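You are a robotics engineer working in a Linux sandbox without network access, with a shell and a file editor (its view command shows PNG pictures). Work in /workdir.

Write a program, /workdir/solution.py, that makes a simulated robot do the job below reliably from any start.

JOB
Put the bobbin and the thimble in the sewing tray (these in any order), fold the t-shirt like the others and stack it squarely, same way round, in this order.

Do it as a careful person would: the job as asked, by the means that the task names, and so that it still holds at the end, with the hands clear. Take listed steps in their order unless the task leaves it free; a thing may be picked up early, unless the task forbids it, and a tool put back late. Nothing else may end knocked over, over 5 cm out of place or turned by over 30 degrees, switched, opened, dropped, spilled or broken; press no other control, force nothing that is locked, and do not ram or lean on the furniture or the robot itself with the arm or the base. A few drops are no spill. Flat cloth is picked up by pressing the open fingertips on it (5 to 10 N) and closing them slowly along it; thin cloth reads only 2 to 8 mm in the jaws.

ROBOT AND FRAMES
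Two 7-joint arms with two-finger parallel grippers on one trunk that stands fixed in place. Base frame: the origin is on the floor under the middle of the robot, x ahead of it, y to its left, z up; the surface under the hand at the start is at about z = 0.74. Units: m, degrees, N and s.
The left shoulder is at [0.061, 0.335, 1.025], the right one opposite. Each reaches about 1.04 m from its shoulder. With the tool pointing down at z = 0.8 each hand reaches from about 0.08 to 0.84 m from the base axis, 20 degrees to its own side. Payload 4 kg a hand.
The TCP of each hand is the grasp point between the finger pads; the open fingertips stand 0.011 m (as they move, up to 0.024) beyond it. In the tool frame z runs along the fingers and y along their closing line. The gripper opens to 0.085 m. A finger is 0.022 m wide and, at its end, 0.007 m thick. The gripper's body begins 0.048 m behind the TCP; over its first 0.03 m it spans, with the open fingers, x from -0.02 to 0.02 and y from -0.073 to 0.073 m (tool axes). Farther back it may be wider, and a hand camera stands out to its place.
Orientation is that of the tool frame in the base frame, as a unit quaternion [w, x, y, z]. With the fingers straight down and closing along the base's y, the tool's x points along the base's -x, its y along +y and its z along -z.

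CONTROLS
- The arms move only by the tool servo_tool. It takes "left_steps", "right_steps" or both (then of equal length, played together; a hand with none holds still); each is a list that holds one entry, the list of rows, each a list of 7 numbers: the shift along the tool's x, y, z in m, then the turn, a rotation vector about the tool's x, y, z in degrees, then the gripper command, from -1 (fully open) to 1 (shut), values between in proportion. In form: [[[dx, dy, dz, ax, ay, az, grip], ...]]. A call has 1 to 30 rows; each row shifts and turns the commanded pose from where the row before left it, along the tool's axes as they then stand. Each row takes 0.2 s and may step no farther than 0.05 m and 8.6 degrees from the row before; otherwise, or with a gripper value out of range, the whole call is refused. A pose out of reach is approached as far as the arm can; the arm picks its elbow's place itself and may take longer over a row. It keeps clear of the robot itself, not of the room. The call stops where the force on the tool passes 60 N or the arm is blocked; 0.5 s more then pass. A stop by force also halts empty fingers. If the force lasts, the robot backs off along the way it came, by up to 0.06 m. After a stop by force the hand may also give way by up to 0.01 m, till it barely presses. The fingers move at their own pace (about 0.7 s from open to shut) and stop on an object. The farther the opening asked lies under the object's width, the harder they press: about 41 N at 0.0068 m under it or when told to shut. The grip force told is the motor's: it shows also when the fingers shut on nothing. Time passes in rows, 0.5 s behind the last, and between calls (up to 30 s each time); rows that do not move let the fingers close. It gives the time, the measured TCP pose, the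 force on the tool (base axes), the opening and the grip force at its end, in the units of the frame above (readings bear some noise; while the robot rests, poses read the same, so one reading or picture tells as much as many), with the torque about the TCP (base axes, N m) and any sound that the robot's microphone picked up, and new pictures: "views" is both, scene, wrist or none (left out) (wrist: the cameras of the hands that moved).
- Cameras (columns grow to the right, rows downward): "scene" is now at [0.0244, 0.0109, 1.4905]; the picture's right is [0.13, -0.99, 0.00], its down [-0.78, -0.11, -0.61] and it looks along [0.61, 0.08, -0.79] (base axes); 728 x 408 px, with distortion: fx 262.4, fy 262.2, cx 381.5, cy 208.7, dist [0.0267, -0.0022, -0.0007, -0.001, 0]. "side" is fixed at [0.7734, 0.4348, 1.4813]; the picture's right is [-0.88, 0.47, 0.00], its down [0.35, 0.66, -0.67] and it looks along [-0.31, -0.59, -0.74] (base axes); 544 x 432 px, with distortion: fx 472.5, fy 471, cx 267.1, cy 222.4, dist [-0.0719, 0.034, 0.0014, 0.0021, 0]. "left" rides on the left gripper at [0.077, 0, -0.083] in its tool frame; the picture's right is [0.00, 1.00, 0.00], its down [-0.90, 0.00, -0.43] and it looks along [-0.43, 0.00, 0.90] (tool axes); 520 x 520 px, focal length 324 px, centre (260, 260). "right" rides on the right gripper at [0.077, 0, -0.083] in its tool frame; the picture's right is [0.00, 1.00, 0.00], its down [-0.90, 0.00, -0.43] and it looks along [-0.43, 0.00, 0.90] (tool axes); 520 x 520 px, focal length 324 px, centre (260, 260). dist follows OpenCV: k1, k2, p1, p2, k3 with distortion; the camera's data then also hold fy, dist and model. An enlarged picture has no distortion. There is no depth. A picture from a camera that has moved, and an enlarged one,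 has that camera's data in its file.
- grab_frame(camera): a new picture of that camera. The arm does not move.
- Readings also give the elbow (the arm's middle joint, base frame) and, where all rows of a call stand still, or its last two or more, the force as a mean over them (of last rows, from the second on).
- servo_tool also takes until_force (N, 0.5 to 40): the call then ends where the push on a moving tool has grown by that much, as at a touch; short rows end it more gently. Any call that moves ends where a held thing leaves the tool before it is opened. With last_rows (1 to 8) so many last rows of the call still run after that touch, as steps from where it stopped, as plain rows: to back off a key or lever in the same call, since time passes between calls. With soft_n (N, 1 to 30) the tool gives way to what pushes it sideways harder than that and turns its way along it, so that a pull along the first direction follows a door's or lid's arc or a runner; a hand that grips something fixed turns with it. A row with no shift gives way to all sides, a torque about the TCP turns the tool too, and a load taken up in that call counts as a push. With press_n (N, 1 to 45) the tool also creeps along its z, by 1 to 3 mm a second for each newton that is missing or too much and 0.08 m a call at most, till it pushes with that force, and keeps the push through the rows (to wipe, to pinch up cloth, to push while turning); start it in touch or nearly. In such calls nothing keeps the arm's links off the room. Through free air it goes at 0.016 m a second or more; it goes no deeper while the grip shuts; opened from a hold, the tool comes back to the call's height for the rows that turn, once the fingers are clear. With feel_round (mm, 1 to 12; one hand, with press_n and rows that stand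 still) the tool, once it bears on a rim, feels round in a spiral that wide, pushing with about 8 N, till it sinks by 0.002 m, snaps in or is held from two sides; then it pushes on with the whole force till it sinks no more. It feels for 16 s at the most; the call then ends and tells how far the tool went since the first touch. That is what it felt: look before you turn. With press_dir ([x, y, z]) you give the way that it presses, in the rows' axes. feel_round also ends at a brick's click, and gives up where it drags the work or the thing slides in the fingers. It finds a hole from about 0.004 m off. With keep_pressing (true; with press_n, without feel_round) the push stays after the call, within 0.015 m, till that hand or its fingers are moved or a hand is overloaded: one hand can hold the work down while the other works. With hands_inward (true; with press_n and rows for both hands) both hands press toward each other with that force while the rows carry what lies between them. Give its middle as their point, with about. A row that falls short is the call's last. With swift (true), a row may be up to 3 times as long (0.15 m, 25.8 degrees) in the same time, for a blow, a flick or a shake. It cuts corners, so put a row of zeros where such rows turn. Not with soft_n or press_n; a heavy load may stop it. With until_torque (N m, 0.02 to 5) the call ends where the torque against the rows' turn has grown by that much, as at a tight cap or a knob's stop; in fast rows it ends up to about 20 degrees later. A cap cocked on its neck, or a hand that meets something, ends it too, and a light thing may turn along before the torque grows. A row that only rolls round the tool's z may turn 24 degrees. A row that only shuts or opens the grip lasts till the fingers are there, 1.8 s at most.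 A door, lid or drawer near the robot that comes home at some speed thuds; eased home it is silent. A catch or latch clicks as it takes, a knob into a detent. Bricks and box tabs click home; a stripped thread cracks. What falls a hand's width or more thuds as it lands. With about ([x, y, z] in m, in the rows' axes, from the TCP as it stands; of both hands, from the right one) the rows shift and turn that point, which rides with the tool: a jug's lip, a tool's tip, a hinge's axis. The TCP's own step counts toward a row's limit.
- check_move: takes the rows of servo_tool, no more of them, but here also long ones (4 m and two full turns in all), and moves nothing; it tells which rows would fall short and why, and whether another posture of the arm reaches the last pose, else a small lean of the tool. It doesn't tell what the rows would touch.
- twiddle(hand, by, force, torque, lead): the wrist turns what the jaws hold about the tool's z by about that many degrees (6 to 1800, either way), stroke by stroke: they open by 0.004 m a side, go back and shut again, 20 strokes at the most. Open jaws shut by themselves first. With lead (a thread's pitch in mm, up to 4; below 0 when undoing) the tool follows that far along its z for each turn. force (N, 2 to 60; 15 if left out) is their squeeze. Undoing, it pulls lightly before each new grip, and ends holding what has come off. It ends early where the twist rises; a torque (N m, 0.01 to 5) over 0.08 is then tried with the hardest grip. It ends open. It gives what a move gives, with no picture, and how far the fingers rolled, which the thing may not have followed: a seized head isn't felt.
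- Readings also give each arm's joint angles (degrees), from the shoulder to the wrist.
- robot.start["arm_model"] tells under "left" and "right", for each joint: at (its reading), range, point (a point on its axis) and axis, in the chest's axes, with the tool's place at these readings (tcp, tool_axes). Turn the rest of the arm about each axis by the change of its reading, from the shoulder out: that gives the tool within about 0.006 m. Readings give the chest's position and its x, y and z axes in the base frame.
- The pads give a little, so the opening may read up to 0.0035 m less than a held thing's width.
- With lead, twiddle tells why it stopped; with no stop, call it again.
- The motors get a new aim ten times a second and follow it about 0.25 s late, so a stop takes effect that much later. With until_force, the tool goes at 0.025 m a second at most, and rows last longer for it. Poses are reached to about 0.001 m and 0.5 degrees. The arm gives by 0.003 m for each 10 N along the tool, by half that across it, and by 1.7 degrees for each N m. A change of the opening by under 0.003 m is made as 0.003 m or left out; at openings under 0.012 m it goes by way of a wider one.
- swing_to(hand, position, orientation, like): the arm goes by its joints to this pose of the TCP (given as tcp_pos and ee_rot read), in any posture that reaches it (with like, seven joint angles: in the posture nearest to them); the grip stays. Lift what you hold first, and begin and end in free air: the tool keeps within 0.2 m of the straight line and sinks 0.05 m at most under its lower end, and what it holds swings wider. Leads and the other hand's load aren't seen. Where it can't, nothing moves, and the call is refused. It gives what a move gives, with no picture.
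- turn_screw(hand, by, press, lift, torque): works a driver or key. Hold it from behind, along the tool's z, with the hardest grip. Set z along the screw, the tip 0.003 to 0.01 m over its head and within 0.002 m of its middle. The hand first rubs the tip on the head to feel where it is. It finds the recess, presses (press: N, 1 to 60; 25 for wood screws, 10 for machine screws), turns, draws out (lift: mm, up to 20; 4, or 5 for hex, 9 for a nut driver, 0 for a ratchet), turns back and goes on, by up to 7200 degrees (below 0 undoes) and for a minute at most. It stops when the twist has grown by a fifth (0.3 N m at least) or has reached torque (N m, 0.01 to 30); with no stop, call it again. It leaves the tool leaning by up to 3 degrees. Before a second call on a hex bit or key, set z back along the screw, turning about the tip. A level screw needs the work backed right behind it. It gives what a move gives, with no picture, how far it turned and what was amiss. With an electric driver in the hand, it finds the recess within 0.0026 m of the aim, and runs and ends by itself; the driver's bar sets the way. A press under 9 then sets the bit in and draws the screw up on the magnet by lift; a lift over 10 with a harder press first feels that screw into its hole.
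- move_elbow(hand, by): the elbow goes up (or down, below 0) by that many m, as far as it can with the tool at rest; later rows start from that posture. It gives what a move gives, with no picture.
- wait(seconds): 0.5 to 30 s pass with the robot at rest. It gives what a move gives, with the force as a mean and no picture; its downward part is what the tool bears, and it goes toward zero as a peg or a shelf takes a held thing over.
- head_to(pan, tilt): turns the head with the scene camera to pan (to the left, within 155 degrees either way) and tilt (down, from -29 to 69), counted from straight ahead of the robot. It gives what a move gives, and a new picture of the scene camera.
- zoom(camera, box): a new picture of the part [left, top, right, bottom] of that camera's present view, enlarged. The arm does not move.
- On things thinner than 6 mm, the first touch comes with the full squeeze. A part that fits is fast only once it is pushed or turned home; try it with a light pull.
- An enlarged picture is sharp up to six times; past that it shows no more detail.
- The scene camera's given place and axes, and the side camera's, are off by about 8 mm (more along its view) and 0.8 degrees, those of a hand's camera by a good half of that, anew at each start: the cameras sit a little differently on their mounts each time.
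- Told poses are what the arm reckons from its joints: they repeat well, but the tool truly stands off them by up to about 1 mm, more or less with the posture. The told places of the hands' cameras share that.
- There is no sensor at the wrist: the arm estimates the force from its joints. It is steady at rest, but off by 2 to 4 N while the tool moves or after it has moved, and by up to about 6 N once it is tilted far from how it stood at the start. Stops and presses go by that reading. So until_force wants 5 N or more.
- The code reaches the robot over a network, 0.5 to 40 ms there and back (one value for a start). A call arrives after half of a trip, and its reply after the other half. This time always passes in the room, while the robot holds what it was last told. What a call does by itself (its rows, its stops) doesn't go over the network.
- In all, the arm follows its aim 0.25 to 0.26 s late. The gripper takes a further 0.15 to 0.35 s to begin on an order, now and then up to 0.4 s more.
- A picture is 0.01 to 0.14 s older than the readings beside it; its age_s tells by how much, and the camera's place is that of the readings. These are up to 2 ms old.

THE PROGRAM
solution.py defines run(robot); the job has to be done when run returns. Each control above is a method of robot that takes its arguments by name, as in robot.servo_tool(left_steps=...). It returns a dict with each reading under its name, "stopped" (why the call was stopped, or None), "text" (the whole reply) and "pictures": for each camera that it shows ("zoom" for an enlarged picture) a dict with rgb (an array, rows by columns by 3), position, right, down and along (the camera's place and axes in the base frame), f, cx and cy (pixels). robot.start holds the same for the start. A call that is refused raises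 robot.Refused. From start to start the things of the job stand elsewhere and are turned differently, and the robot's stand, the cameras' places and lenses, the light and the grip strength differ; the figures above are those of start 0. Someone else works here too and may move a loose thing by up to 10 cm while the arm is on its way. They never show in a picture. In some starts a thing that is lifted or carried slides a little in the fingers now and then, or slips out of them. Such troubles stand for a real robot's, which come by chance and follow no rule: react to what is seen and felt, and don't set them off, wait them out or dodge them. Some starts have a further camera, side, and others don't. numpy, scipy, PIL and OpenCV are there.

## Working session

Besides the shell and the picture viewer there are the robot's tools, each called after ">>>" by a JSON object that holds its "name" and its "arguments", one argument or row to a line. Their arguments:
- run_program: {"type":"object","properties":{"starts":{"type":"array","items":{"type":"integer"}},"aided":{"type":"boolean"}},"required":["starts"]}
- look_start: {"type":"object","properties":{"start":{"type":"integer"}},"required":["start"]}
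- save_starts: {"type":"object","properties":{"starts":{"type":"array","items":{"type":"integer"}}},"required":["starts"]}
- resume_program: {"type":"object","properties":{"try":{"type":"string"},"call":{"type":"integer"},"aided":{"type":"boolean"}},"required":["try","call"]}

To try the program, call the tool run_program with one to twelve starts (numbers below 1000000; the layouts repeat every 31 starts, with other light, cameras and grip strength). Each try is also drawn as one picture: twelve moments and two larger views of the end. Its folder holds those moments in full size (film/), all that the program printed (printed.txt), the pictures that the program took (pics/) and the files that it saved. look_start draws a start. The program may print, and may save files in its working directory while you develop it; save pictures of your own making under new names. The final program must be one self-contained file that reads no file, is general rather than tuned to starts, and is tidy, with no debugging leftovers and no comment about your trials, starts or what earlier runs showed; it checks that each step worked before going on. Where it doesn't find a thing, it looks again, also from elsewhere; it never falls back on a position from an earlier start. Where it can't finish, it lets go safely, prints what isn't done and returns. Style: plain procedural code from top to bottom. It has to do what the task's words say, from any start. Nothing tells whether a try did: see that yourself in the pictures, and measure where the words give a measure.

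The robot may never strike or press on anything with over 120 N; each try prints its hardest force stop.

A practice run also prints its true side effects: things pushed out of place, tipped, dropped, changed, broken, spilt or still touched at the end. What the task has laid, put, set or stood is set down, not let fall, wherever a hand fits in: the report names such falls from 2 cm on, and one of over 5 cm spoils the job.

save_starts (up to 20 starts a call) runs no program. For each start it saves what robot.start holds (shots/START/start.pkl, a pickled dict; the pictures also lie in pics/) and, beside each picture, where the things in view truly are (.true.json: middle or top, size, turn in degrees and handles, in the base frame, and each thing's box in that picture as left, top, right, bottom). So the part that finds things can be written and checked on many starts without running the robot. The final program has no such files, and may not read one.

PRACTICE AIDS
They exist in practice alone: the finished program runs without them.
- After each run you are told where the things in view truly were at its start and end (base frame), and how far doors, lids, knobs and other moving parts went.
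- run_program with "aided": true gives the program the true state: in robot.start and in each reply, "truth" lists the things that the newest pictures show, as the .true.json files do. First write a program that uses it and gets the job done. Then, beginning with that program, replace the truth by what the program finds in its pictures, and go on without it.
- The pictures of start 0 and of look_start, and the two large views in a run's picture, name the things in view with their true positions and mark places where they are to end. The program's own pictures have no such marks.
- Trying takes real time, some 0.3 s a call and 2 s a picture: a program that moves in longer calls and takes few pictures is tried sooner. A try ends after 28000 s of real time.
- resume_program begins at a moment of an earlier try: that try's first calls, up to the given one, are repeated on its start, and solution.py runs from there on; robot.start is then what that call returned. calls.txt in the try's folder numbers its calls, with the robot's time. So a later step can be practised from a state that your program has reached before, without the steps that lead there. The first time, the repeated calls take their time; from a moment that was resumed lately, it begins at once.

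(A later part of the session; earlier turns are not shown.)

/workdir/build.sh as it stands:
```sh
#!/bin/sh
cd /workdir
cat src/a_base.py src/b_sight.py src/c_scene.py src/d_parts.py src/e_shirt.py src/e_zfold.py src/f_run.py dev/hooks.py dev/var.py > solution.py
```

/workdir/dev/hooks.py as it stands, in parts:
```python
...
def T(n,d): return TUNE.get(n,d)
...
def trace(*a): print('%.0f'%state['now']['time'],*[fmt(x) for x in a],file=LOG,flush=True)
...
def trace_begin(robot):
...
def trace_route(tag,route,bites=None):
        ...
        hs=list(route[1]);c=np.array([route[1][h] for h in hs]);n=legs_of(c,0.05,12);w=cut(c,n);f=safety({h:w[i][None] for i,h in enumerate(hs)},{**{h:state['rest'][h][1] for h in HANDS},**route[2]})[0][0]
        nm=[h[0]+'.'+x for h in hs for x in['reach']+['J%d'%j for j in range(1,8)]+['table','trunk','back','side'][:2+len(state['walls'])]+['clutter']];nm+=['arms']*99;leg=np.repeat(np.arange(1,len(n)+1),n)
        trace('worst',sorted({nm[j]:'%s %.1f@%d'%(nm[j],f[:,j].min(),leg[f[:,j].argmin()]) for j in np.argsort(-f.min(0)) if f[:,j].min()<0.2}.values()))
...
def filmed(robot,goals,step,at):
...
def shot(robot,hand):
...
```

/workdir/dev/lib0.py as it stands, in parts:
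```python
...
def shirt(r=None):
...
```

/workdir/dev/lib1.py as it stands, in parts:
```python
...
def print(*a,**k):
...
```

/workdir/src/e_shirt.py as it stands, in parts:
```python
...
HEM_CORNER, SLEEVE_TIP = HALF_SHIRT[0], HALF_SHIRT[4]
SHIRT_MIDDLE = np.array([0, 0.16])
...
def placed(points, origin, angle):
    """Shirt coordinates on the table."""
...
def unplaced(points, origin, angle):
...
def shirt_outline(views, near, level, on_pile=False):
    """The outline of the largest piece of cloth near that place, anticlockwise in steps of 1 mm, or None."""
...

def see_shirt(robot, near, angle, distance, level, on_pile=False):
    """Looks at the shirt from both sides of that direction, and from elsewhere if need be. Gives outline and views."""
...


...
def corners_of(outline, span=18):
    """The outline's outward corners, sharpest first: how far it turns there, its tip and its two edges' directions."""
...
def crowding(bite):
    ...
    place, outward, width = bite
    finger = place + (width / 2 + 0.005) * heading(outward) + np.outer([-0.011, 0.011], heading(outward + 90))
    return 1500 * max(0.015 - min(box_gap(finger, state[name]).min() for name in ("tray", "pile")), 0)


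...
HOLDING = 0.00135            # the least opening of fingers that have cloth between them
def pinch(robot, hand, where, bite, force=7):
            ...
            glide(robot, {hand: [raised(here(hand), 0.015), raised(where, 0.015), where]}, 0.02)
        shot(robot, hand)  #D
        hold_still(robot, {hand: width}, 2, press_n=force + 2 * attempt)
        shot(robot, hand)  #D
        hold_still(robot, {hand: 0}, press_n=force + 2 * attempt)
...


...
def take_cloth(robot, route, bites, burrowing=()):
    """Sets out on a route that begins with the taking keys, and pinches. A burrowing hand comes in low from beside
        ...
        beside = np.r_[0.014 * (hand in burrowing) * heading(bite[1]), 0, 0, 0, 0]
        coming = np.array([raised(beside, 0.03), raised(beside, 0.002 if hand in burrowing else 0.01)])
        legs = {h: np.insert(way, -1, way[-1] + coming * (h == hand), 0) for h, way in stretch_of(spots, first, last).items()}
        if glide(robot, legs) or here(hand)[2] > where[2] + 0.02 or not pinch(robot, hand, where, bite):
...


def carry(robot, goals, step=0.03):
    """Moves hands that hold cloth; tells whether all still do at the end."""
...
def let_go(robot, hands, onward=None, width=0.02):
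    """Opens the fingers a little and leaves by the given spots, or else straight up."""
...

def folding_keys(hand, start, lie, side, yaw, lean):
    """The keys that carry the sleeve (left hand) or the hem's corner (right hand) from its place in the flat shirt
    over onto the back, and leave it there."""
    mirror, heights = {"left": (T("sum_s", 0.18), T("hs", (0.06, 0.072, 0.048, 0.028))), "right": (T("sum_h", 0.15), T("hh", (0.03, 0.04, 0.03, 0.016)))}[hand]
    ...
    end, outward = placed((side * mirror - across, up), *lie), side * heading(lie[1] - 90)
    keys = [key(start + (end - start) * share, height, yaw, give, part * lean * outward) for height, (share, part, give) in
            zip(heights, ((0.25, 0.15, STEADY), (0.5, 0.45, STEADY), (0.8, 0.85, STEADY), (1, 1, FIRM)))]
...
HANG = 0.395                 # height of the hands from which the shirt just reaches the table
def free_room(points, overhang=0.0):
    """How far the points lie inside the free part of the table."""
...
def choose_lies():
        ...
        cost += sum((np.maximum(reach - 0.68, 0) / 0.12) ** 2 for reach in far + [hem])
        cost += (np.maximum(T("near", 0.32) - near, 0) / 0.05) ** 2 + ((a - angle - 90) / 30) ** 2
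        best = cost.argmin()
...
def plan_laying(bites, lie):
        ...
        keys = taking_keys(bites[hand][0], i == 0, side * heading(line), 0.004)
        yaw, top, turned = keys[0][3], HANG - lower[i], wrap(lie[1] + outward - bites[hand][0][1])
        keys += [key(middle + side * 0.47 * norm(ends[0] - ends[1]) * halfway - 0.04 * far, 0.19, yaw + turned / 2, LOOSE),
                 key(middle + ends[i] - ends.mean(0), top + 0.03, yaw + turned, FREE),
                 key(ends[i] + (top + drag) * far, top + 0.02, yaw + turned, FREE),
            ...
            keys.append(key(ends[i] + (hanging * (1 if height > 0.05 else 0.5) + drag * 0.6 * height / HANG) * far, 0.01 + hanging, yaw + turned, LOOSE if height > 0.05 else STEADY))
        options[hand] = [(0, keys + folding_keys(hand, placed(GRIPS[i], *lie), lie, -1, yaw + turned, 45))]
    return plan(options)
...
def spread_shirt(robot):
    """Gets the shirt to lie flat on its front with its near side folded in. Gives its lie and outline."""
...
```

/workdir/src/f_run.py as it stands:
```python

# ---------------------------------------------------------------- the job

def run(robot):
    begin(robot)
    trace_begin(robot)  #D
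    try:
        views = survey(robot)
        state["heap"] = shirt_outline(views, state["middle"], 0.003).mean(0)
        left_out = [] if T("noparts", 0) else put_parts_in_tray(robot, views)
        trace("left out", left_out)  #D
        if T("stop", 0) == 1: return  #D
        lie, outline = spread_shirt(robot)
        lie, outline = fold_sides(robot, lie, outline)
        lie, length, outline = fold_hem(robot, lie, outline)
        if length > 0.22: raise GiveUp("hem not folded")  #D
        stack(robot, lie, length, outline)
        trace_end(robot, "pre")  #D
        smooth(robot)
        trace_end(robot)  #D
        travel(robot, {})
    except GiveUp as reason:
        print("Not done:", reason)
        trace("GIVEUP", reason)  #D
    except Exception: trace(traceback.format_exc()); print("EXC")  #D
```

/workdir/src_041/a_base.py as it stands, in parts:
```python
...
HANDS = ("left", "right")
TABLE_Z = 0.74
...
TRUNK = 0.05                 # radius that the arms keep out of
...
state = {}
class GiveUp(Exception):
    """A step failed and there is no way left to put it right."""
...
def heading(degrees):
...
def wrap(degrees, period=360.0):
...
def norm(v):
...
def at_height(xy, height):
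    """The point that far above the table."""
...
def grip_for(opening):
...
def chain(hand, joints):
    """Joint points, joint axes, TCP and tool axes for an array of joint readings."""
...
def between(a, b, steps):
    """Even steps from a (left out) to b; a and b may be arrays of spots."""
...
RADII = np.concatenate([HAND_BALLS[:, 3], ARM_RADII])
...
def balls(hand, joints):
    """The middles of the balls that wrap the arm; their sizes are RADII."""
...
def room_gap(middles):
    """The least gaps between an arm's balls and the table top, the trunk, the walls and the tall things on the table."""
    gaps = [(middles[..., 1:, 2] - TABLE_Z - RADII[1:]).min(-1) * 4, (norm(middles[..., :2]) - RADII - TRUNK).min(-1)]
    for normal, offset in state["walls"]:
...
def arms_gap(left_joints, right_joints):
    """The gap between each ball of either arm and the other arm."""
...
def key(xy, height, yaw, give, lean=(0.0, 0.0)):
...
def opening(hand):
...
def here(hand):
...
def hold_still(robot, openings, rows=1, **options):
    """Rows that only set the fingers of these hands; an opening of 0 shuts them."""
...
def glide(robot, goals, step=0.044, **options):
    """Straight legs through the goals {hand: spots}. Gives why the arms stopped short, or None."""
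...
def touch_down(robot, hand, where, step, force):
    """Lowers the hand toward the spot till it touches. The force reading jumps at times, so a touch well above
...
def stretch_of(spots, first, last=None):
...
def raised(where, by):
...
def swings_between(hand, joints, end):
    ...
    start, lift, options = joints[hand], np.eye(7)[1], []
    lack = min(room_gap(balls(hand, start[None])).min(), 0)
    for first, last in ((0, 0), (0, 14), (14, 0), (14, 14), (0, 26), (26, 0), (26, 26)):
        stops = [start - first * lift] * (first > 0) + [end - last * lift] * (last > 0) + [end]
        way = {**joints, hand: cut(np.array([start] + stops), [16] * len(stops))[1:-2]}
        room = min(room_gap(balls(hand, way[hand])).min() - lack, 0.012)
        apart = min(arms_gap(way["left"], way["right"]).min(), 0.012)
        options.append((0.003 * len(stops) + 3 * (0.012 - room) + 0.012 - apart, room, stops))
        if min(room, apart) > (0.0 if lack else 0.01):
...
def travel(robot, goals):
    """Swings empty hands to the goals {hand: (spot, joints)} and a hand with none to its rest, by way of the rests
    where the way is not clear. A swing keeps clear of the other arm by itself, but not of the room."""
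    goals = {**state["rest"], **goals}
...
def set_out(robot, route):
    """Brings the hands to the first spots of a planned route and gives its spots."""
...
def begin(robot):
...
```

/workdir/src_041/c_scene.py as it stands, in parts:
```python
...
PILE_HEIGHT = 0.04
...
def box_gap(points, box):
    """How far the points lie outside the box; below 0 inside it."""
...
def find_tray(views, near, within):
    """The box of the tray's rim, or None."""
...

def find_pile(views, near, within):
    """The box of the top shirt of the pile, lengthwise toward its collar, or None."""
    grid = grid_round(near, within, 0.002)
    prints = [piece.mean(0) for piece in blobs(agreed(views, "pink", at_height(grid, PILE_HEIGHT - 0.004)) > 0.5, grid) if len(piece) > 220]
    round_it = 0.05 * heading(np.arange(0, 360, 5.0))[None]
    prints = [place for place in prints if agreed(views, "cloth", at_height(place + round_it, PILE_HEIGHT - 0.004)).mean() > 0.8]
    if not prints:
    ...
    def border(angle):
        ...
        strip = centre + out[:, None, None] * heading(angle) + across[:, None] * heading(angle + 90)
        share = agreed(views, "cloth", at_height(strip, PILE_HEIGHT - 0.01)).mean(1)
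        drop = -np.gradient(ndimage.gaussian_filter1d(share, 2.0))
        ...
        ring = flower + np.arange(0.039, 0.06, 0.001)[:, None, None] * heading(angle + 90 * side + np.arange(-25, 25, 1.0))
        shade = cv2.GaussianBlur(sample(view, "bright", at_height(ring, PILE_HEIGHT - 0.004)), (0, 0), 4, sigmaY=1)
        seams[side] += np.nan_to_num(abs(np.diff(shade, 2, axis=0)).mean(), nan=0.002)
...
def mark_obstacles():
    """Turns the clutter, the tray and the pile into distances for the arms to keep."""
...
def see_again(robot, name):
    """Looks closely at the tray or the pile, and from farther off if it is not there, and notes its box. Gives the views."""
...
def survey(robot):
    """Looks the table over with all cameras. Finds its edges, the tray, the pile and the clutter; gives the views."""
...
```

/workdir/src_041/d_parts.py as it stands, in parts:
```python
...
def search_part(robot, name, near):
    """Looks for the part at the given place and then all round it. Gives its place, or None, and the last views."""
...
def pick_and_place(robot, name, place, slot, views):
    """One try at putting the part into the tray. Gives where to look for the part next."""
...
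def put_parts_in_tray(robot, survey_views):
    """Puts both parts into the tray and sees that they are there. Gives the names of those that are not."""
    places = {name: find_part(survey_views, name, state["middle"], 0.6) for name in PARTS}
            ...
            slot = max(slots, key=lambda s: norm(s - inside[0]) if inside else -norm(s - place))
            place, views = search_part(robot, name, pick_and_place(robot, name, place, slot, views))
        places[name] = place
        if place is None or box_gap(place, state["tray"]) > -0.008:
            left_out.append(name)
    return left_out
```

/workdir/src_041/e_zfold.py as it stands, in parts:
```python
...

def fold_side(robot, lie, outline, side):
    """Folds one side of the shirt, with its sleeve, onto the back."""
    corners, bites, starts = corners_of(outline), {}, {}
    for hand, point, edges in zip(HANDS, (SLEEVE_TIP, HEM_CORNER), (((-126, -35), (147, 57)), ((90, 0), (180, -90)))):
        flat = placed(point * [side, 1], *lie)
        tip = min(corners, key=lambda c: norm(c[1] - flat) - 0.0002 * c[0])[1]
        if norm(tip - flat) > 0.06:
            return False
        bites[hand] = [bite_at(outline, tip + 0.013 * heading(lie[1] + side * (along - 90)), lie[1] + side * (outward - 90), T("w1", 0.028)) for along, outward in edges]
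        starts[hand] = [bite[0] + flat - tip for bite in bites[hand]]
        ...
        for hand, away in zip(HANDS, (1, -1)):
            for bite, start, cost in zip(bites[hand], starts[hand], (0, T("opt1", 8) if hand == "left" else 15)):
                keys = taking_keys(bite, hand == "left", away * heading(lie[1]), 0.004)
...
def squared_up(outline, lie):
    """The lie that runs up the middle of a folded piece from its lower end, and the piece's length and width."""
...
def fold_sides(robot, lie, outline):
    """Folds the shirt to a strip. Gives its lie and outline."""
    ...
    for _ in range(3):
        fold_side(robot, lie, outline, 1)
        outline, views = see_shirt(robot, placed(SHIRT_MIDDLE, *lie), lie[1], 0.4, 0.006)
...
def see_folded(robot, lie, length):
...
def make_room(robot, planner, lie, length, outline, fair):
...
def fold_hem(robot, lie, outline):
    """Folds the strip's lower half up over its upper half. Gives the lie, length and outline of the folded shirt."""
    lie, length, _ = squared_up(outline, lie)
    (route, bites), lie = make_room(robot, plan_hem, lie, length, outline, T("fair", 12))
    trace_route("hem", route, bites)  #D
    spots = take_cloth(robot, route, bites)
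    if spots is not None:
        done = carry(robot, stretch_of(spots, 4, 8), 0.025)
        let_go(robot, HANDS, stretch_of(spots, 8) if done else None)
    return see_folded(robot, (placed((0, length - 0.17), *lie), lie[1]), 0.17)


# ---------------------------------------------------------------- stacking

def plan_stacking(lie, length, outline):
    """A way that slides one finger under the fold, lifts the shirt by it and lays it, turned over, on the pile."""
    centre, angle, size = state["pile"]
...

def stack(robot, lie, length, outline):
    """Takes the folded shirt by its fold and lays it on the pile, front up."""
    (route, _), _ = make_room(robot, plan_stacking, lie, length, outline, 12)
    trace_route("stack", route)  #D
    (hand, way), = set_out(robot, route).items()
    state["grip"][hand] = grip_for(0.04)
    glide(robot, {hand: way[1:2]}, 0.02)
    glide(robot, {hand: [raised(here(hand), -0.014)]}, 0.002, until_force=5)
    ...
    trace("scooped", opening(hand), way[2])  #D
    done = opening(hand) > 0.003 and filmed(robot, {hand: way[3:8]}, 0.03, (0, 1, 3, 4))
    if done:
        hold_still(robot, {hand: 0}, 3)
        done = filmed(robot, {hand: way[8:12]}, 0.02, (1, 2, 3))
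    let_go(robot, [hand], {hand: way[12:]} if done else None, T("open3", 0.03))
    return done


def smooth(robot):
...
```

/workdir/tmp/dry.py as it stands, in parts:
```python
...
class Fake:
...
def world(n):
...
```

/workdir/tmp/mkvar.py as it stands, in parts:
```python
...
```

View /workdir/tmp/a.png

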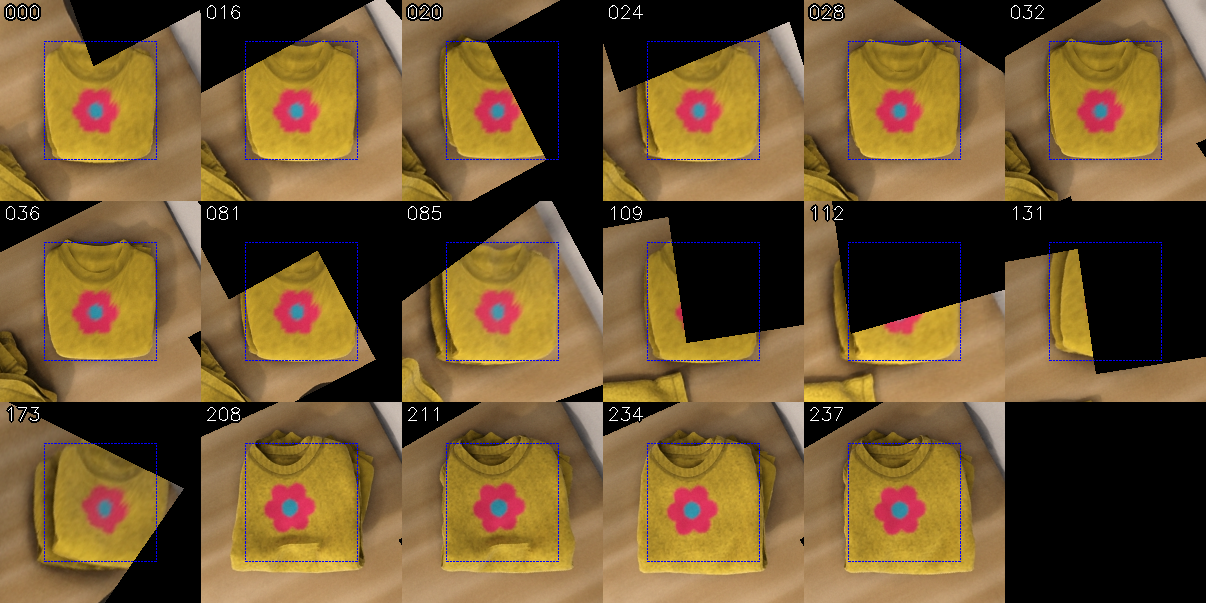

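```bash
cd /workdir; python3 - <<'E'
def sub(p,*pairs):
    t=open(p).read()
    for a,b in pairs:
        assert t.count(a)==1,(p,a,t.count(a))
        t=t.replace(a,b)
    open(p,'w').write(t)
sub('src/e_shirt.py',
('''        shot(robot, hand)  #D
        hold_still(robot, {hand: width}, 2, press_n=force + 2 * attempt)
''','''        hold_still(robot, {hand: width}, 2, press_n=force + 2 * attempt)
'''),
('''        shot(robot, hand)  #D
        trace("pinch"''','''        shot(robot, hand)  #D
        glide(robot, {hand: [raised(here(hand), 0.006)]})
        trace("pinch"'''),
('''raised(beside, 0.002 if hand in burrowing else 0.01)]''','''raised(beside, 0.01)] + [np.zeros(6)] * 0)
        coming = np.array([raised(beside, 0.03), raised(beside, T("bh", 0.008)), raised(0 * beside, T("bh", 0.008))]'''),
('''    finger = place + (width / 2 + 0.005) * heading(outward) + np.outer([-0.011, 0.011], heading(outward + 90))
    return 1500 * max(0.015 - min(box_gap(finger, state[name]).min() for name in ("tray", "pile")), 0)
''','''    finger = place + (width / 2 + 0.012) * heading(outward) + np.outer([-0.012, 0.012], heading(outward + 90))
    return 1500 * max(0.015 - min(box_gap(finger, state[name]).min() for name in ("tray", "pile")), 0)
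'''),
('''def folding_keys(hand, start, lie, side, yaw, lean):
    """The keys that carry the sleeve (left hand) or the hem's corner (right hand) from its place in the flat shirt
    over onto the back, and leave it there."""''','''def folding_keys(hand, start, lie, side, yaw, twist, lean):
    """The keys that carry the sleeve (left hand) or the hem's corner (right hand) from its place in the flat shirt
    over onto the back, and leave it there. The hand twists on the way, as the edge that it holds does."""'''),
('''key(start + (end - start) * share, height, yaw, give, part * lean * outward)''','''key(start + (end - start) * share, height, yaw + twist * share, give, part * lean * outward)'''),
('''        yaw, top, turned = keys[0][3], HANG - lower[i], wrap(lie[1] + outward - bites[hand][0][1])
''','''        yaw, top, turned = keys[0][3], HANG - lower[i], wrap(lie[1] + outward - bites[hand][0][1])
        turned += T("tw", (0, 0))[0] * (i == 0)
'''),
('''lie, -1, yaw + turned, 45))]''','''lie, -1, yaw + turned, T("tw", (0, 0))[1] * (i == 0), 45))]'''),
('''        cost += (np.maximum(T("near"''','''        cost += 60 * np.maximum(0.035 - free_room(placed(HEM_CORNER + (0.015, 0.01) - SHIRT_MIDDLE, centres, a)), 0)
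        cost += (np.maximum(T("near"'''),
)
t=open('src/e_shirt.py').read()
t=t.replace('''        coming = np.array([raised(beside, 0.03), raised(beside, 0.01)] + [np.zeros(6)] * 0)
''','').replace("np.insert(way, -1, way[-1] + coming * (h == hand), 0)","np.insert(way, -1, way[-1] + coming * (h == hand), 0)")
open('src/e_shirt.py','w').write(t)
sub('src/e_zfold.py',
('''    corners, bites, starts = corners_of(outline), {}, {}
    for hand, point, edges in zip(HANDS, (SLEEVE_TIP, HEM_CORNER), (((-126, -35), (147, 57)), ((90, 0), (180, -90)))):
''','''    corners, bites, starts = corners_of(outline), {}, {}
    # Where each corner can be taken: the direction of an edge, how far along it, the direction out of it, the hand's
    # twist during the fold, and a cost.
    edges = {"left": ((-126, 0.013, -35, T("ftw", 0), 0), (147, 0.013, 57, -T("ftw", 0), 8)),
             "right": ((90, 0.013, 0, 0, 0), (90, 0.033, 0, 0, 6), (180, 0.013, -90, 0, 15))}
    for hand, point in zip(HANDS, (SLEEVE_TIP, HEM_CORNER)):
'''),
('''tip + 0.013 * heading(lie[1] + side * (along - 90)), lie[1] + side * (outward - 90), T("w1", 0.028)) for along, outward in edges]''',
'''tip + inset * heading(lie[1] + along - 90), lie[1] + outward - 90, T("w1", 0.028))
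                       for along, inset, outward, _, _ in edges[hand]]'''),
('''placed(point * [side, 1], *lie)''','''placed(point, *lie)'''),
('''zip(bites[hand], starts[hand], (0, T("opt1", 8) if hand == "left" else 15)):''','''zip(bites[hand], starts[hand], edges[hand]):'''),
('''for bite, start, cost in''','''for bite, start, (*_, twist, cost) in'''),
('''folding_keys(hand, start, lie, side, yaw, lean)''','''folding_keys(hand, start, lie, 1, yaw, twist, lean)'''),
('''def fold_side(robot, lie, outline, side):
    """Folds one side of the shirt''','''def fold_side(robot, lie, outline):
    """Folds the far side of the shirt'''),
('''fold_side(robot, lie, outline, 1)''','''fold_side(robot, lie, outline)'''),
('''    lie, length, _ = squared_up(outline, lie)
    (route, bites), lie = make_room(robot, plan_hem, lie, length, outline, T("fair", 12))
    trace_route("hem", route, bites)  #D
    spots = take_cloth(robot, route, bites)
    if spots is not None:
        done = carry(robot, stretch_of(spots, 4, 8), 0.025)
        let_go(robot, HANDS, stretch_of(spots, 8) if done else None)
    return see_folded(robot, (placed((0, length - 0.17), *lie), lie[1]), 0.17)
''','''    lie, length, _ = squared_up(outline, lie)
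    for _ in range(3):
        (route, bites), lie = make_room(robot, plan_hem, lie, length, outline, T("fair", 12))
        trace_route("hem", route, bites)  #D
        spots = take_cloth(robot, route, bites)
        if spots is not None:
            done = carry(robot, stretch_of(spots, 4, 8), 0.025)
            let_go(robot, HANDS, stretch_of(spots, 8) if done else None)
            lie, length = (placed((0, length - 0.17), *lie), lie[1]), 0.17
        lie, length, outline = see_folded(robot, lie, length)
        if length < 0.21:
            return lie, length, outline
    raise GiveUp("the shirt's hem would not fold")
'''),
('''def stack(robot, lie, length, outline):
    """Takes the folded shirt by its fold and lays it on the pile, front up."""
    (route, _), _ = make_room(robot, plan_stacking, lie, length, outline, 12)
    trace_route("stack", route)  #D
    (hand, way), = set_out(robot, route).items()
    state["grip"][hand] = grip_for(0.04)
''','''def scoop(robot, hand, way):
    """Feels for the table, slides the lower finger under the fold and shuts the hand. Tells whether it holds the shirt."""
    state["grip"][hand] = grip_for(0.04)
'''),
('''    done = opening(hand) > 0.003 and filmed(robot, {hand: way[3:8]}, 0.03, (0, 1, 3, 4))
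    if done:
        hold_still(robot, {hand: 0}, 3)
        done = filmed(robot, {hand: way[8:12]}, 0.02, (1, 2, 3))
    let_go(robot, [hand], {hand: way[12:]} if done else None, T("open3", 0.03))
    return done
''','''    return opening(hand) > 0.003


def stack(robot, lie, length, outline):
    """Takes the folded shirt by its fold and lays it on the pile, front up."""
    for _ in range(3):
        (route, _), lie = make_room(robot, plan_stacking, lie, length, outline, 12)
        trace_route("stack", route)  #D
        (hand, way), = set_out(robot, route).items()
        if scoop(robot, hand, way):
            break
        let_go(robot, [hand], {hand: [way[1], way[0]]}, 0.04)
        lie, length, outline = see_folded(robot, lie, length)
    else:
        raise GiveUp("the folded shirt could not be picked up")
    if not carry(robot, {hand: way[3:8]}, 0.03):
        raise GiveUp("the folded shirt was lost on its way to the pile")
    hold_still(robot, {hand: 0}, 3)
    carry(robot, {hand: way[8:12]}, 0.02)
    let_go(robot, [hand], {hand: way[12:]}, 0.03)


def follow_pile(robot):
    """Looks whether the pile's top shirt still lies where it did, and notes its new place if not."""
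    before = centre, angle, size = state["pile"]
    see_again(robot, "pile")
    moved, turned = state["pile"][0] - centre, wrap(state["pile"][1] - angle, 90)
    trace("pile moved", moved, turned)  #D
    state["pile"] = (centre + moved, angle + turned, size) if norm(moved) > 0.008 or abs(turned) > 5 else before
    mark_obstacles()


def check_stack(robot):
    """Sees that the shirt lies squarely on the pile, front up."""
    centre, angle, size = state["pile"]
    views = [view for side in (-1, 1) for view in look(robot, centre, 0.34, None, 10 * side * heading(angle + 90))]
    top = find_pile(views, centre, 0.2, PILE_HEIGHT + 0.02) if views else None
    trace("check", top and (unplaced(top[0], centre, angle), wrap(top[1] - angle), top[2], size))  #D
    if not top or norm(top[0] - centre) > 0.025 or abs(wrap(top[1] - angle, 90)) > 15 or abs(top[2] - size).max() > 0.035:
        raise GiveUp("the shirt does not lie squarely on the pile")
'''),
)
sub('src/c_scene.py',
('def find_pile(views, near, within):','def find_pile(views, near, within, height=PILE_HEIGHT):'),
('''at_height(grid, PILE_HEIGHT - 0.004)) > 0.5''','''at_height(grid, height - 0.004)) > 0.5'''),
('round_it, PILE_HEIGHT - 0.004','round_it, height - 0.004'),('strip, PILE_HEIGHT - 0.01','strip, height - 0.01'),('ring, PILE_HEIGHT - 0.004','ring, height - 0.004'))
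sub('src/d_parts.py',
('''            place, views = search_part(robot, name, pick_and_place(robot, name, place, slot, views))
''','''            place, views = search_part(robot, name, pick_and_place(robot, name, place, slot, views))
            tray = find_tray(views, centre, 0.25) if views else None
            trace("tray", tray and tray[0] - centre)  #D
            if tray and norm(tray[0] - centre) > 0.02:
                see_again(robot, "tray")
                mark_obstacles()
'''))
open('src/f_run.py','w').write('''

# ---------------------------------------------------------------- the job

def stand_clear(robot):
    """Sets down what a hand still holds, and takes both hands to their rests."""
    for hand in HANDS:
        if state["grip"][hand] > 0.9:
            if opening(hand) > HOLDING:
                touch_down(robot, hand, raised(here(hand), TABLE_Z + 0.01 - here(hand)[2]), 0.01, 6)
            let_go(robot, [hand], width=opening(hand) + 0.02)
    if "rest" in state:
        travel(robot, {})


def run(robot):
    begin(robot)
    trace_begin(robot)  #D
    to_do = ["put the bobbin and the thimble in the tray", "fold the t-shirt", "stack it squarely"]
    try:
        views = survey(robot)
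        state["heap"] = find_heap(views)
        if not T("noparts", 0):  #D
         put_parts_in_tray(robot, views)
        to_do.pop(0)
        lie, outline = spread_shirt(robot)
        lie, outline = fold_sides(robot, lie, outline)
        if T("stop", 0) == 3: raise GiveUp("stop")  #D
        lie, length, outline = fold_hem(robot, lie, outline)
        to_do.pop(0)
        follow_pile(robot)
        stack(robot, lie, length, outline)
        smooth(robot)
        trace_end(robot)  #D
        check_stack(robot)
    except (GiveUp, robot.Refused) as reason:
        print("Stopped, as %s. Not done: %s." % (reason, "; ".join(to_do)))
        trace("GIVEUP", reason)  #D
    except Exception: trace(traceback.format_exc()); print("EXC")  #D
    try:
        stand_clear(robot)
    except (GiveUp, robot.Refused) as reason:
        print("The hands are not back at rest, as %s." % reason)
''')
sub('src/d_parts.py',
('''Gives the names of those that are not."""''','''"""'''),
('''    left_out = []
''',''),
('''            left_out.append(name)
    return left_out
''','''            raise GiveUp("the %s %s" % (name, "is not to be found" if place is None else "would not go into the tray"))
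'''))
t=open('src/d_parts.py').read().replace('are there. """','are there."""');open('src/d_parts.py','w').write(t)
sub('src/e_shirt.py',
('''def see_shirt(robot''','''def find_heap(views):
    """Where the unfolded shirt lies, or else where to look for it."""
    outline = shirt_outline(views, state["middle"], 0.003)
    return state["middle"] if outline is None else outline.mean(0)


def see_shirt(robot'''))
E
grep -n "coming\|beside" src/e_shirt.py; cat dry.sh; cat tmp/dry.py | head -70
```

```text
102:# opening. The outer finger comes down just beside the cloth.
168:    """Sets out on a route that begins with the taking keys, and pinches. A burrowing hand comes in low from beside
178:        beside = np.r_[0.014 * (hand in burrowing) * heading(bite[1]), 0, 0, 0, 0]
179:        coming = np.array([raised(beside, 0.03), raised(beside, T("bh", 0.008)), raised(0 * beside, T("bh", 0.008))])
180:        legs = {h: np.insert(way, -1, way[-1] + coming * (h == hand), 0) for h, way in stretch_of(spots, first, last).items()}
cd /workdir; ./build.sh; python3 tmp/dry.py 24 10 6 8 28 12 23 16 22 4 9 27 30 15 > tmp/d1.txt 2>&1 &
python3 tmp/dry.py 0 1 2 3 5 7 11 13 17 18 19 20 21 25 26 29 > tmp/d2.txt 2>&1; wait
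import sys,os,pickle,copy,json,glob
os.environ['DRY']='1'
exec(compile(open('/workdir/solution.py').read(),'/workdir/solution.py','exec'))
sys.path.insert(0,'/workdir/tmp')
import kin
OVER=eval(os.environ.get('TUNE','{}'))
def variant(v,k): return OVER
W={}
class Fake:
    class Refused(Exception): pass
    def __init__(s,n):
        s.start=kin.load(n);s.start.setdefault('stopped',None);s.r={k:v for k,v in s.start.items()}
    def set(s,h,q):
        _,_,p,R=chain(h,q);x,y,z,w=Rotation.from_matrix(R).as_quat()
        s.r=dict(s.r);s.r[h+'_joint angles']=q.round(1).tolist();s.r[h+'_tcp_pos']=p;s.r[h+'_ee_rot']=[w,x,y,z]
        lo,hi=state['model'][h]['range'].T
        if (q<lo).any() or (q>hi).any(): print('   LIMIT',h,q.round())
        g=arms_gap(*[np.array(s.r[k+'_joint angles']) for k in HANDS]).min()
        if g<-0.004: print('   ARMSGAP %.3f'%g)
    def swing_to(s,hand,position,orientation,like): s.set(hand,np.array(like));s.r['time']+=2;return s.r
    def grab_frame(s,camera): return s.r
    def wait(s,seconds): return s.r
    def servo_tool(s,**k):
        for h in HANDS:
            if h+'_steps' not in k: continue
            p,R=pose(h);P=[];A=[]
            for row in k[h+'_steps'][0]:
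                row=np.array(row)
                if norm(row[:3])>0.05 or norm(row[3:6])>8.6: raise s.Refused(str(row))
                p=p+R@row[:3];R=R@turn(np.radians(row[3:6]));P.append(p);A.append(R)
            q=follow(h,joints_of(h),np.array(P+P[-1:])[None],np.array(A+A[-1:])[None])[0,-1]
            if norm(chain(h,q)[2]-p)>0.004: print('   SHORT',h,norm(chain(h,q)[2]-p))
            W[h]=q;s.r[h+'_opening']=max(W.get('hold',0.011),(1-row[6])*0.0425)
        for h in HANDS:
            if h+'_steps' in k: s.r[h+'_joint angles']=W[h].tolist()
        for h in HANDS:
            if h+'_steps' in k: s.set(h,W[h])
        s.r['time']+=0.5+0.2*len(P);s.r['stopped']=None
        return s.r
real={k:globals()[k] for k in('view_of','find_table','find_pile','find_tray','pick_and_place','plan_laying','fold_side','look','fold_hem','slide')}
def view_of(reply,camera): return {'camera':camera}
def calibrate(v): pass
def find_work(v): return (W['pile'][0]+W['heap'][0])/2
def find_table(v):
    a,f,wy=W['table'];state['table']=(a,f);state['walls']=[(-heading(a),-(f+0.65)),(heading(a+90),wy)]
def find_tray(v,n,w): return W['tray']
def find_pile(v,n,w): return W['pile']
def map_clutter(v):
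    a,f,wy=W['table'];g=grid_round(state['middle'],0.8,0.01);h=np.zeros(g.shape[:2]);L=lambda x,y:(f+x)*heading(a)+(wy+y)*heading(a+90)
    h[box_gap(g,(L(0.21,0.78),a,(0.224,0.085)))<0.008]=0.08;h[box_gap(g,(L(0.53,0.95),a,(0.22,0.45)))<0.008]=0.16
    state['heights']=g,h;mark_obstacles()
def find_part(v,name,near,within): return W[name]
def awkwardness(v,p,r): return {y:0 for y in range(0,180,15)}
def pick_and_place(robot,name,place,slot,views):
    W['hold']=2*PARTS[name][2];r=real['pick_and_place'](robot,name,place,slot,views);W[name]=r;W['hold']=0.011;return r
def look(robot,target,*a,**k):
    r=real['look'](robot,target,*a,**k)
    if not r: print('   NOLOOK',target,a,k)
    return r
HEAP=np.array([(0.465,-0.233),(0.505,-0.272),(0.623,-0.224),(0.645,-0.17),(0.62,-0.10),(0.57,-0.08),(0.511,-0.072),(0.493,-0.205)])
def ccw(p):
    p=along_edges(np.array(p),0.001);return ndimage.gaussian_filter1d(p if cv2.contourArea(p.astype(np.float32),oriented=True)>0 else p[::-1],1.2,axis=0,mode='wrap')
def shirt_outline(v,near,level,on_pile=False): return ccw(W['shape'])
def seen_closer(v,o,c): return o,c
real['lay_out']=lay_out
def plan_laying(bites,lie): W['lie']=lie;return real['plan_laying'](bites,lie)
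def lay_out(*a):
    real['lay_out'](*a);p=W['poly']=SHIRT.copy();p[:,0]=np.maximum(p[:,0],-0.08);W['shape']=placed(p,*W['lie'])
def fold_side(robot,lie,outline,side,*a,**k):
    r=real['fold_side'](robot,lie,outline,side,*a,**k);p=W['poly'];p[:,0]=side*np.minimum(side*p[:,0],0.08);W['shape']=placed(p,*W['lie']);return r
```

```bash
cd /workdir; sed -n 70,120p tmp/dry.py; cat tmp/dsum.py
```

```text
    r=real['fold_side'](robot,lie,outline,side,*a,**k);p=W['poly'];p[:,0]=side*np.minimum(side*p[:,0],0.08);W['shape']=placed(p,*W['lie']);return r
real['take_cloth']=take_cloth;real['plan_hem']=plan_hem
def plan_hem(lie,length,outline): W['hem']=1;return real['plan_hem'](lie,length,outline)
def take_cloth(*a):
    r=real['take_cloth'](*a)
    if W.pop('hem',0): p=W['poly'];p[:,1]=np.maximum(p[:,1],0.15);W['shape']=placed(p,*W['lie'])
    return r
real['plan_slide']=plan_slide
def plan_slide(lie,goal,length):
    r=real['plan_slide'](lie,goal,length);W[id(r)]=(lie,goal,r);return r
def slide(robot,route):
    real['slide'](robot,route);lie,goal,_=W[id(route)];W['shape']=placed(unplaced(W['shape'],*lie),*goal);W['lie']=(placed(unplaced(W['lie'][0],*lie),*goal),W['lie'][1]+goal[1]-lie[1])
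def trace_end(r,tag=''): trace('END real %.0f'%(time.time()-state['t0']))
def trace_top(*a): pass
def trace_survey(*a): pass
def world(n):
    t=kin.truth(n);W.clear();h=t['baby t-shirt'];oc=np.array(h['own_corners'])[:,:2]
    if 'upright holder' in t and n!=14: ho=t['upright holder'];W['table']=(0.0,ho['centre'][0]-0.21,ho['centre'][1]-0.79)
    else:
        state.clear();begin(Fake(n));vs=[real['view_of'](kin.load(n),c) for c in('scene','left','right')];state['middle']=np.array(h['centre'][:2]);real['find_table'](vs)
        W['table']=(*state['table'],state['walls'][1][1]);print('table',W['table'])
    a=W['table'][0];p=t.get('folded baby t-shirt')
    if p: W['pile']=(np.array(p['centre'][:2]),a+wrap(p['yaw']+90-a,180),np.array([0.178,0.163]))
    else: W['pile']=(np.array(h['centre'][:2])+placed((0.25,0.05),0,a),a,np.array([0.178,0.163]))
    tr=t['sewing tray'];W['tray']=(np.array(tr['centre'][:2]),tr['yaw'],np.array([0.13,0.1]))
    for k in PARTS: W[k]=np.array(t[k]['centre'][:2]) if k in t else W['tray'][0]+placed((0.15,-0.1),0,a)
    W['heap']=(np.array(h['centre'][:2]),);rot=bearing(oc[2]-oc[1])-bearing(np.array([0.055,0.158]))
    W['shape']=placed(HEAP-(0.555,-0.17),W['heap'][0],rot+90)
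for n in sys.argv[1:]:
    print('=====',n);world(int(n));state.clear();run(Fake(int(n)))
import re,sys
for f in sys.argv[1:]:
  for blk in open(f).read().split('=====')[1:]:
    n=blk.split()[0];r=re.findall(r'route (\w+) (\S+) (\{.*?\})',blk)
    print(n,' '.join('%s %.0f%s'%(a,float(b),''.join(re.findall(r'\d',c)) .join('[]') if a in("hem","side") else '') for a,b,c in r),'pat',[round(float(x)) for x in re.findall(r' pat (\S+)',blk)],{k:blk.count(k) for k in('LIMIT','ARMSGAP','SHORT','NOLOOK','GIVEUP','Traceback','tight') if k in blk})
```

```bash
cd /workdir; python3 - <<'E'
t=open('tmp/dry.py').read()
t=t.replace("def find_pile(v,n,w): return","def find_pile(v,n,w,h=0): return").replace("def fold_side(robot,lie,outline,side,*a,**k):\n    r=real['fold_side'](robot,lie,outline,side,*a,**k);","def fold_side(robot,lie,outline):\n    side=1;r=real['fold_side'](robot,lie,outline);")
open('tmp/dry.py','w').write(t)
E
./build.sh; export TUNE="{'tw':(57,45),'ftw':55}"; (python3 tmp/dry.py 24 10 6 8 28 12 4 > tmp/d1.txt 2>&1 & python3 tmp/dry.py 0 1 2 5 7 11 13 30 > tmp/d2.txt 2>&1; wait); python3 tmp/dsum.py tmp/d1.txt tmp/d2.txt
```

```text
24 lay 2 side 22[10] hem 4[00] first 12 slide 0 stack 4 pat [0] {}
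10 lay 15 side 29[11] first 17 slide 11 hem 10[00] first 1155 slide 0 stack 6 pat [0] {}
6 lay 8 side 21[10] hem 6[00] stack 5 pat [0] {}
8 lay 18 side 20[10] hem 5[00] stack 4 pat [0] {}
28 lay 9 side 14[00] pat [] {'GIVEUP': 1, 'tight': 6}
12 lay 4 side 20[00] first 38 slide 0 hem 21[10] first 1025 slide 0 stack 4 pat [0] {}
4 lay 7 side 13[00] first 47 slide 3 hem 18[10] stack 6 pat [0] {}
0 lay 8 side 11[00] hem 5[00] first 1029 slide 0 stack 6 pat [0] {}
1 lay 4 side 12[00] first 47 slide 0 hem 6[00] first 1265 slide 0 stack 6 pat [0] {}
2 lay 4 side 17[00] first 20 slide 1 hem 10[01] first 1043 slide 0 stack 7 pat [0] {'tight': 1}
5 lay 7 side 14[00] hem 5[00] first 1078 slide 0 stack 5 pat [0] {}
7 lay 10 side 23[10] first 23 slide 0 hem 6[00] first 1030 slide 0 stack 4 pat [0] {'tight': 1}
11 lay 4 side 26[10] first 14 slide 0 hem 9[00] stack 4 pat [0] {}
13 lay 6 side 11[00] hem 9[00] first 18 slide 0 stack 6 pat [0] {'ARMSGAP': 1}
30 lay 33 side 18[00] first 23 slide 0 hem 15[00] stack 5 pat [0] {}
```

```bash
cd /workdir; awk '/===== 28/,/===== 12/' tmp/d1.txt | cut -c1-260 | tail -14; awk '/===== 24/,/===== 10/' tmp/d1.txt | grep -A3 "route side" | cut -c1-260; grep -B3 ARMSGAP tmp/d2.txt | cut -c1-200
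```

```text
99     right (-66,0,5) (-68,1,4) (-69,0,3) (-70,-1,2) (-70,-2,1) (-70,2,7) (-70,14,13) (-70,16,22) (-69,15,24) (-70,16,24) (-71,28,23)
108 pinch left [ 0.552 -0.109  0.75  75.064  0.209  0.75 ] 0.011 0
112 pinch right [  0.549  -0.343   0.75  -69.896  -0.559   1.552] 0.011 0
115 carry None (0.011 0.011)
119 tight travel 0.2705 -0.07616 ((left [-21.   5.  -0. 101.   0.  73.   0.]) (right [  8.   7.  -0.  98.  -1.  75. -78.]))
121 tight travel 0.2742 -0.07441 ((left [127.  48.  62.  83.  17.  56. -56.]) (left [-21. -21.  -0. 101.   0.  73.   0.]) (left [-21.   5.  -0. 101.   0.  73.   0.]) (right [-21.   5.  -0. 101.   0.  73.   0.]) (right [  8.   7.  -0.  98.  -1.  75. -78.]))
122 tight travel 0.2888 -0.07927 ((left [130.  47.  62.  80.  16.  62. -55.]) (left [-21. -21.  -0. 101.   0.  73.   0.]) (left [-21.   5.  -0. 101.   0.  73.   0.]) (right [-21.   5.  -0. 101.   0.  73.   0.]) (right [  8.   7.  -0.  98.  -1.  75. -78.]))
Stopped, as the arms found no clear way. Not done: fold the t-shirt; stack it squarely.
124 GIVEUP the arms found no clear way
124 tight travel 0.2948 -0.08228 ((left [132.  46.  62.  77.  16.  68. -55.]) (left [-21. -21.  -0. 101.   0.  73.   0.]) (left [-21.   5.  -0. 101.   0.  73.   0.]) (right [-21.   5.  -0. 101.   0.  73.   0.]))
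125 tight travel 0.2874 -0.07981 ((left [134.  46.  61.  73.  15.  74. -54.]) (left [-21. -21.  -0. 101.   0.  73.   0.]) (left [-21.   5.  -0. 101.   0.  73.   0.]) (right [-21.   5.  -0. 101.   0.  73.   0.]))
126 tight travel 0.2821 -0.07532 ((left [136.  46.  61.  68.  15.  80. -53.]) (left [-21. -21.  -0. 101.   0.  73.   0.]) (left [-21.   5.  -0. 101.   0.  73.   0.]) (right [-21.   5.  -0. 101.   0.  73.   0.]))
The hands are not back at rest, as the arms found no clear way.
===== 12
103 route side 21.58 {'left': 1, 'right': 0} real 21 (62 5)
103 worst ()
103     left (151,6,2) (152,1,-0) (152,1,-1) (152,1,-1) (152,0,-2) (138,-2,6) (127,10,5) (110,26,6) (97,36,9) (96,34,7) (96,34,10)
103     right (-84,0,1) (-84,0,1) (-85,0,1) (-85,-0,0) (-85,0,-0) (-85,7,-2) (-84,16,-9) (-90,15,-9) (-87,12,-6) (-88,13,-10) (-86,24,-13)
134     left (174,-3,-10) (170,6,-1) (169,2,-22) (191,18,-9) (173,5,-21) (174,3,-22) (172,4,-35) (171,3,-29) (174,6,-23) (179,7,-38)
134     right (-8,-8,5) (-9,-12,6) (-6,-7,4) (-7,-3,1) (-8,-1,13) (-7,-6,4) (-7,-5,-9) (-8,-4,-2) (-5,-3,1) (23,5,-2)
142 pinch left [  0.422  -0.126   0.755 170.073   6.076  -1.257] 0.011 0.1
   ARMSGAP -0.006
```

```bash
cd /workdir; awk '/===== 28/,/===== 12/' tmp/d1.txt | grep -A2 "route side"| cut -c1-260; cat > tmp/t28.py <<'E'
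import sys;sys.argv=['x']
exec(open('/workdir/tmp/dry.py').read())
world(28);state.clear();r=Fake(28);begin(r);trace_begin(r);survey(r)
a=np.array([127.,48,62,83,17,56,-56]);b=state['rest']['left'][1];w=between(a,b,10)
print(state['model']['left']['range'].T);print(room_gap(balls('left',w)));print(chain('left',w)[2]);print(chain('left',a)[0])
E
python3 tmp/t28.py | tail -32
```

```text
99 route side 14 {'left': 0, 'right': 0} real 12 (-15 20)
99     left (76,3,3) (75,0,1) (75,-0,0) (75,-1,0) (75,-2,2) (89,4,5) (103,16,10) (118,21,15) (127,15,8) (133,63,5) (135,73,9)
99     right (-66,0,5) (-68,1,4) (-69,0,3) (-70,-1,2) (-70,-2,1) (-70,2,7) (-70,14,13) (-70,16,22) (-69,15,24) (-70,16,24) (-71,28,23)
0 TUNE {}
[[-175. -126. -175.    2. -175. -117. -175.]
 [ 175.  126.  175.  145.  175.  117.  175.]]
[[ 1.065 -0.097  0.512  0.407  0.554]
 [ 0.995 -0.054  0.438  0.447  0.457]
 [ 0.956  0.009  0.374  0.508  0.37 ]
 [ 0.947  0.075  0.333  0.585  0.328]
 [ 0.965  0.133  0.312  0.67   0.337]
 [ 1.005  0.18   0.309  0.759  0.368]
 [ 1.062  0.214  0.32   0.845  0.414]
 [ 1.13   0.236  0.344  0.892  0.463]
 [ 1.202  0.244  0.377  0.915  0.528]
 [ 1.272  0.239  0.416  0.922  0.605]]
[[ 0.363 -0.136  1.016]
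 [ 0.426 -0.056  0.995]
 [ 0.467  0.027  0.981]
 [ 0.488  0.107  0.976]
 [ 0.495  0.182  0.977]
 [ 0.488  0.25   0.984]
 [ 0.472  0.312  0.996]
 [ 0.447  0.365  1.011]
 [ 0.416  0.41   1.028]
 [ 0.379  0.446  1.044]]
[[ 0.06   0.33   0.896]
 [ 0.064  0.327  1.025]
 [-0.025  0.198  1.166]
 [-0.123  0.072  1.302]
 [-0.033 -0.106  1.243]
 [ 0.016 -0.196  1.215]
 [ 0.155 -0.202  1.123]]
```

```bash
cd /workdir; python3 - <<'E'
p='src/a_base.py';t=open(p).read()
a='''    lack = min(room_gap(balls(hand, start[None])).min(), 0)
'''
b='''    lack = min(room_gap(balls(hand, start[None]))[:, 1:].min(), 0)
'''
assert a in t;t=t.replace(a,b)
a='''        room = min(room_gap(balls(hand, way[hand])).min() - lack, 0.012)
        apart = min(arms_gap(way["left"], way["right"]).min(), 0.012)
'''
b='''        gaps = room_gap(balls(hand, way[hand]))
        room = min(gaps[:, 1:].min() - lack, 0.012)
        apart = min(arms_gap(way["left"], way["right"]).min(), gaps[:, 0].min(), 0.012)
'''
assert a in t;t=t.replace(a,b)
a='''and the table top, the trunk, the walls and the tall things on the table."""
    gaps = [(middles[..., 1:, 2] - TABLE_Z - RADII[1:]).min(-1) * 4, (norm(middles[..., :2]) - RADII - TRUNK).min(-1)]'''
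b='''and the trunk, the table top, the walls and the tall things on the table."""
    gaps = [(norm(middles[..., :2]) - RADII - TRUNK).min(-1), (middles[..., 1:, 2] - TABLE_Z - RADII[1:]).min(-1) * 4]'''
assert a in t;t=t.replace(a,b)
t=t.replace("A swing keeps clear of the other arm by itself","A swing keeps clear of the robot by itself")
open(p,'w').write(t)
p='dev/hooks.py';t=open(p).read();t=t.replace("['table','trunk',","['trunk','table',");open(p,'w').write(t)
E
cat > dev/var.py <<'E'
VAR={}
def variant(v,known):
    return {'shots':('left',),'tilt':4,'lb':[(0.021,0.011,0.001),(0.025,0.011,0.001)][v%2],'tw':[(0,0),(57,45),(25,45)][v//2%3],'ftw':[0,50][v//6%2]}
E
python3 tmp/mkvar.py 0,1,4,6,7,8,9,5,13,15,16,17; ./build.sh; python3 -m py_compile solution.py
```

```text
(no output)
```

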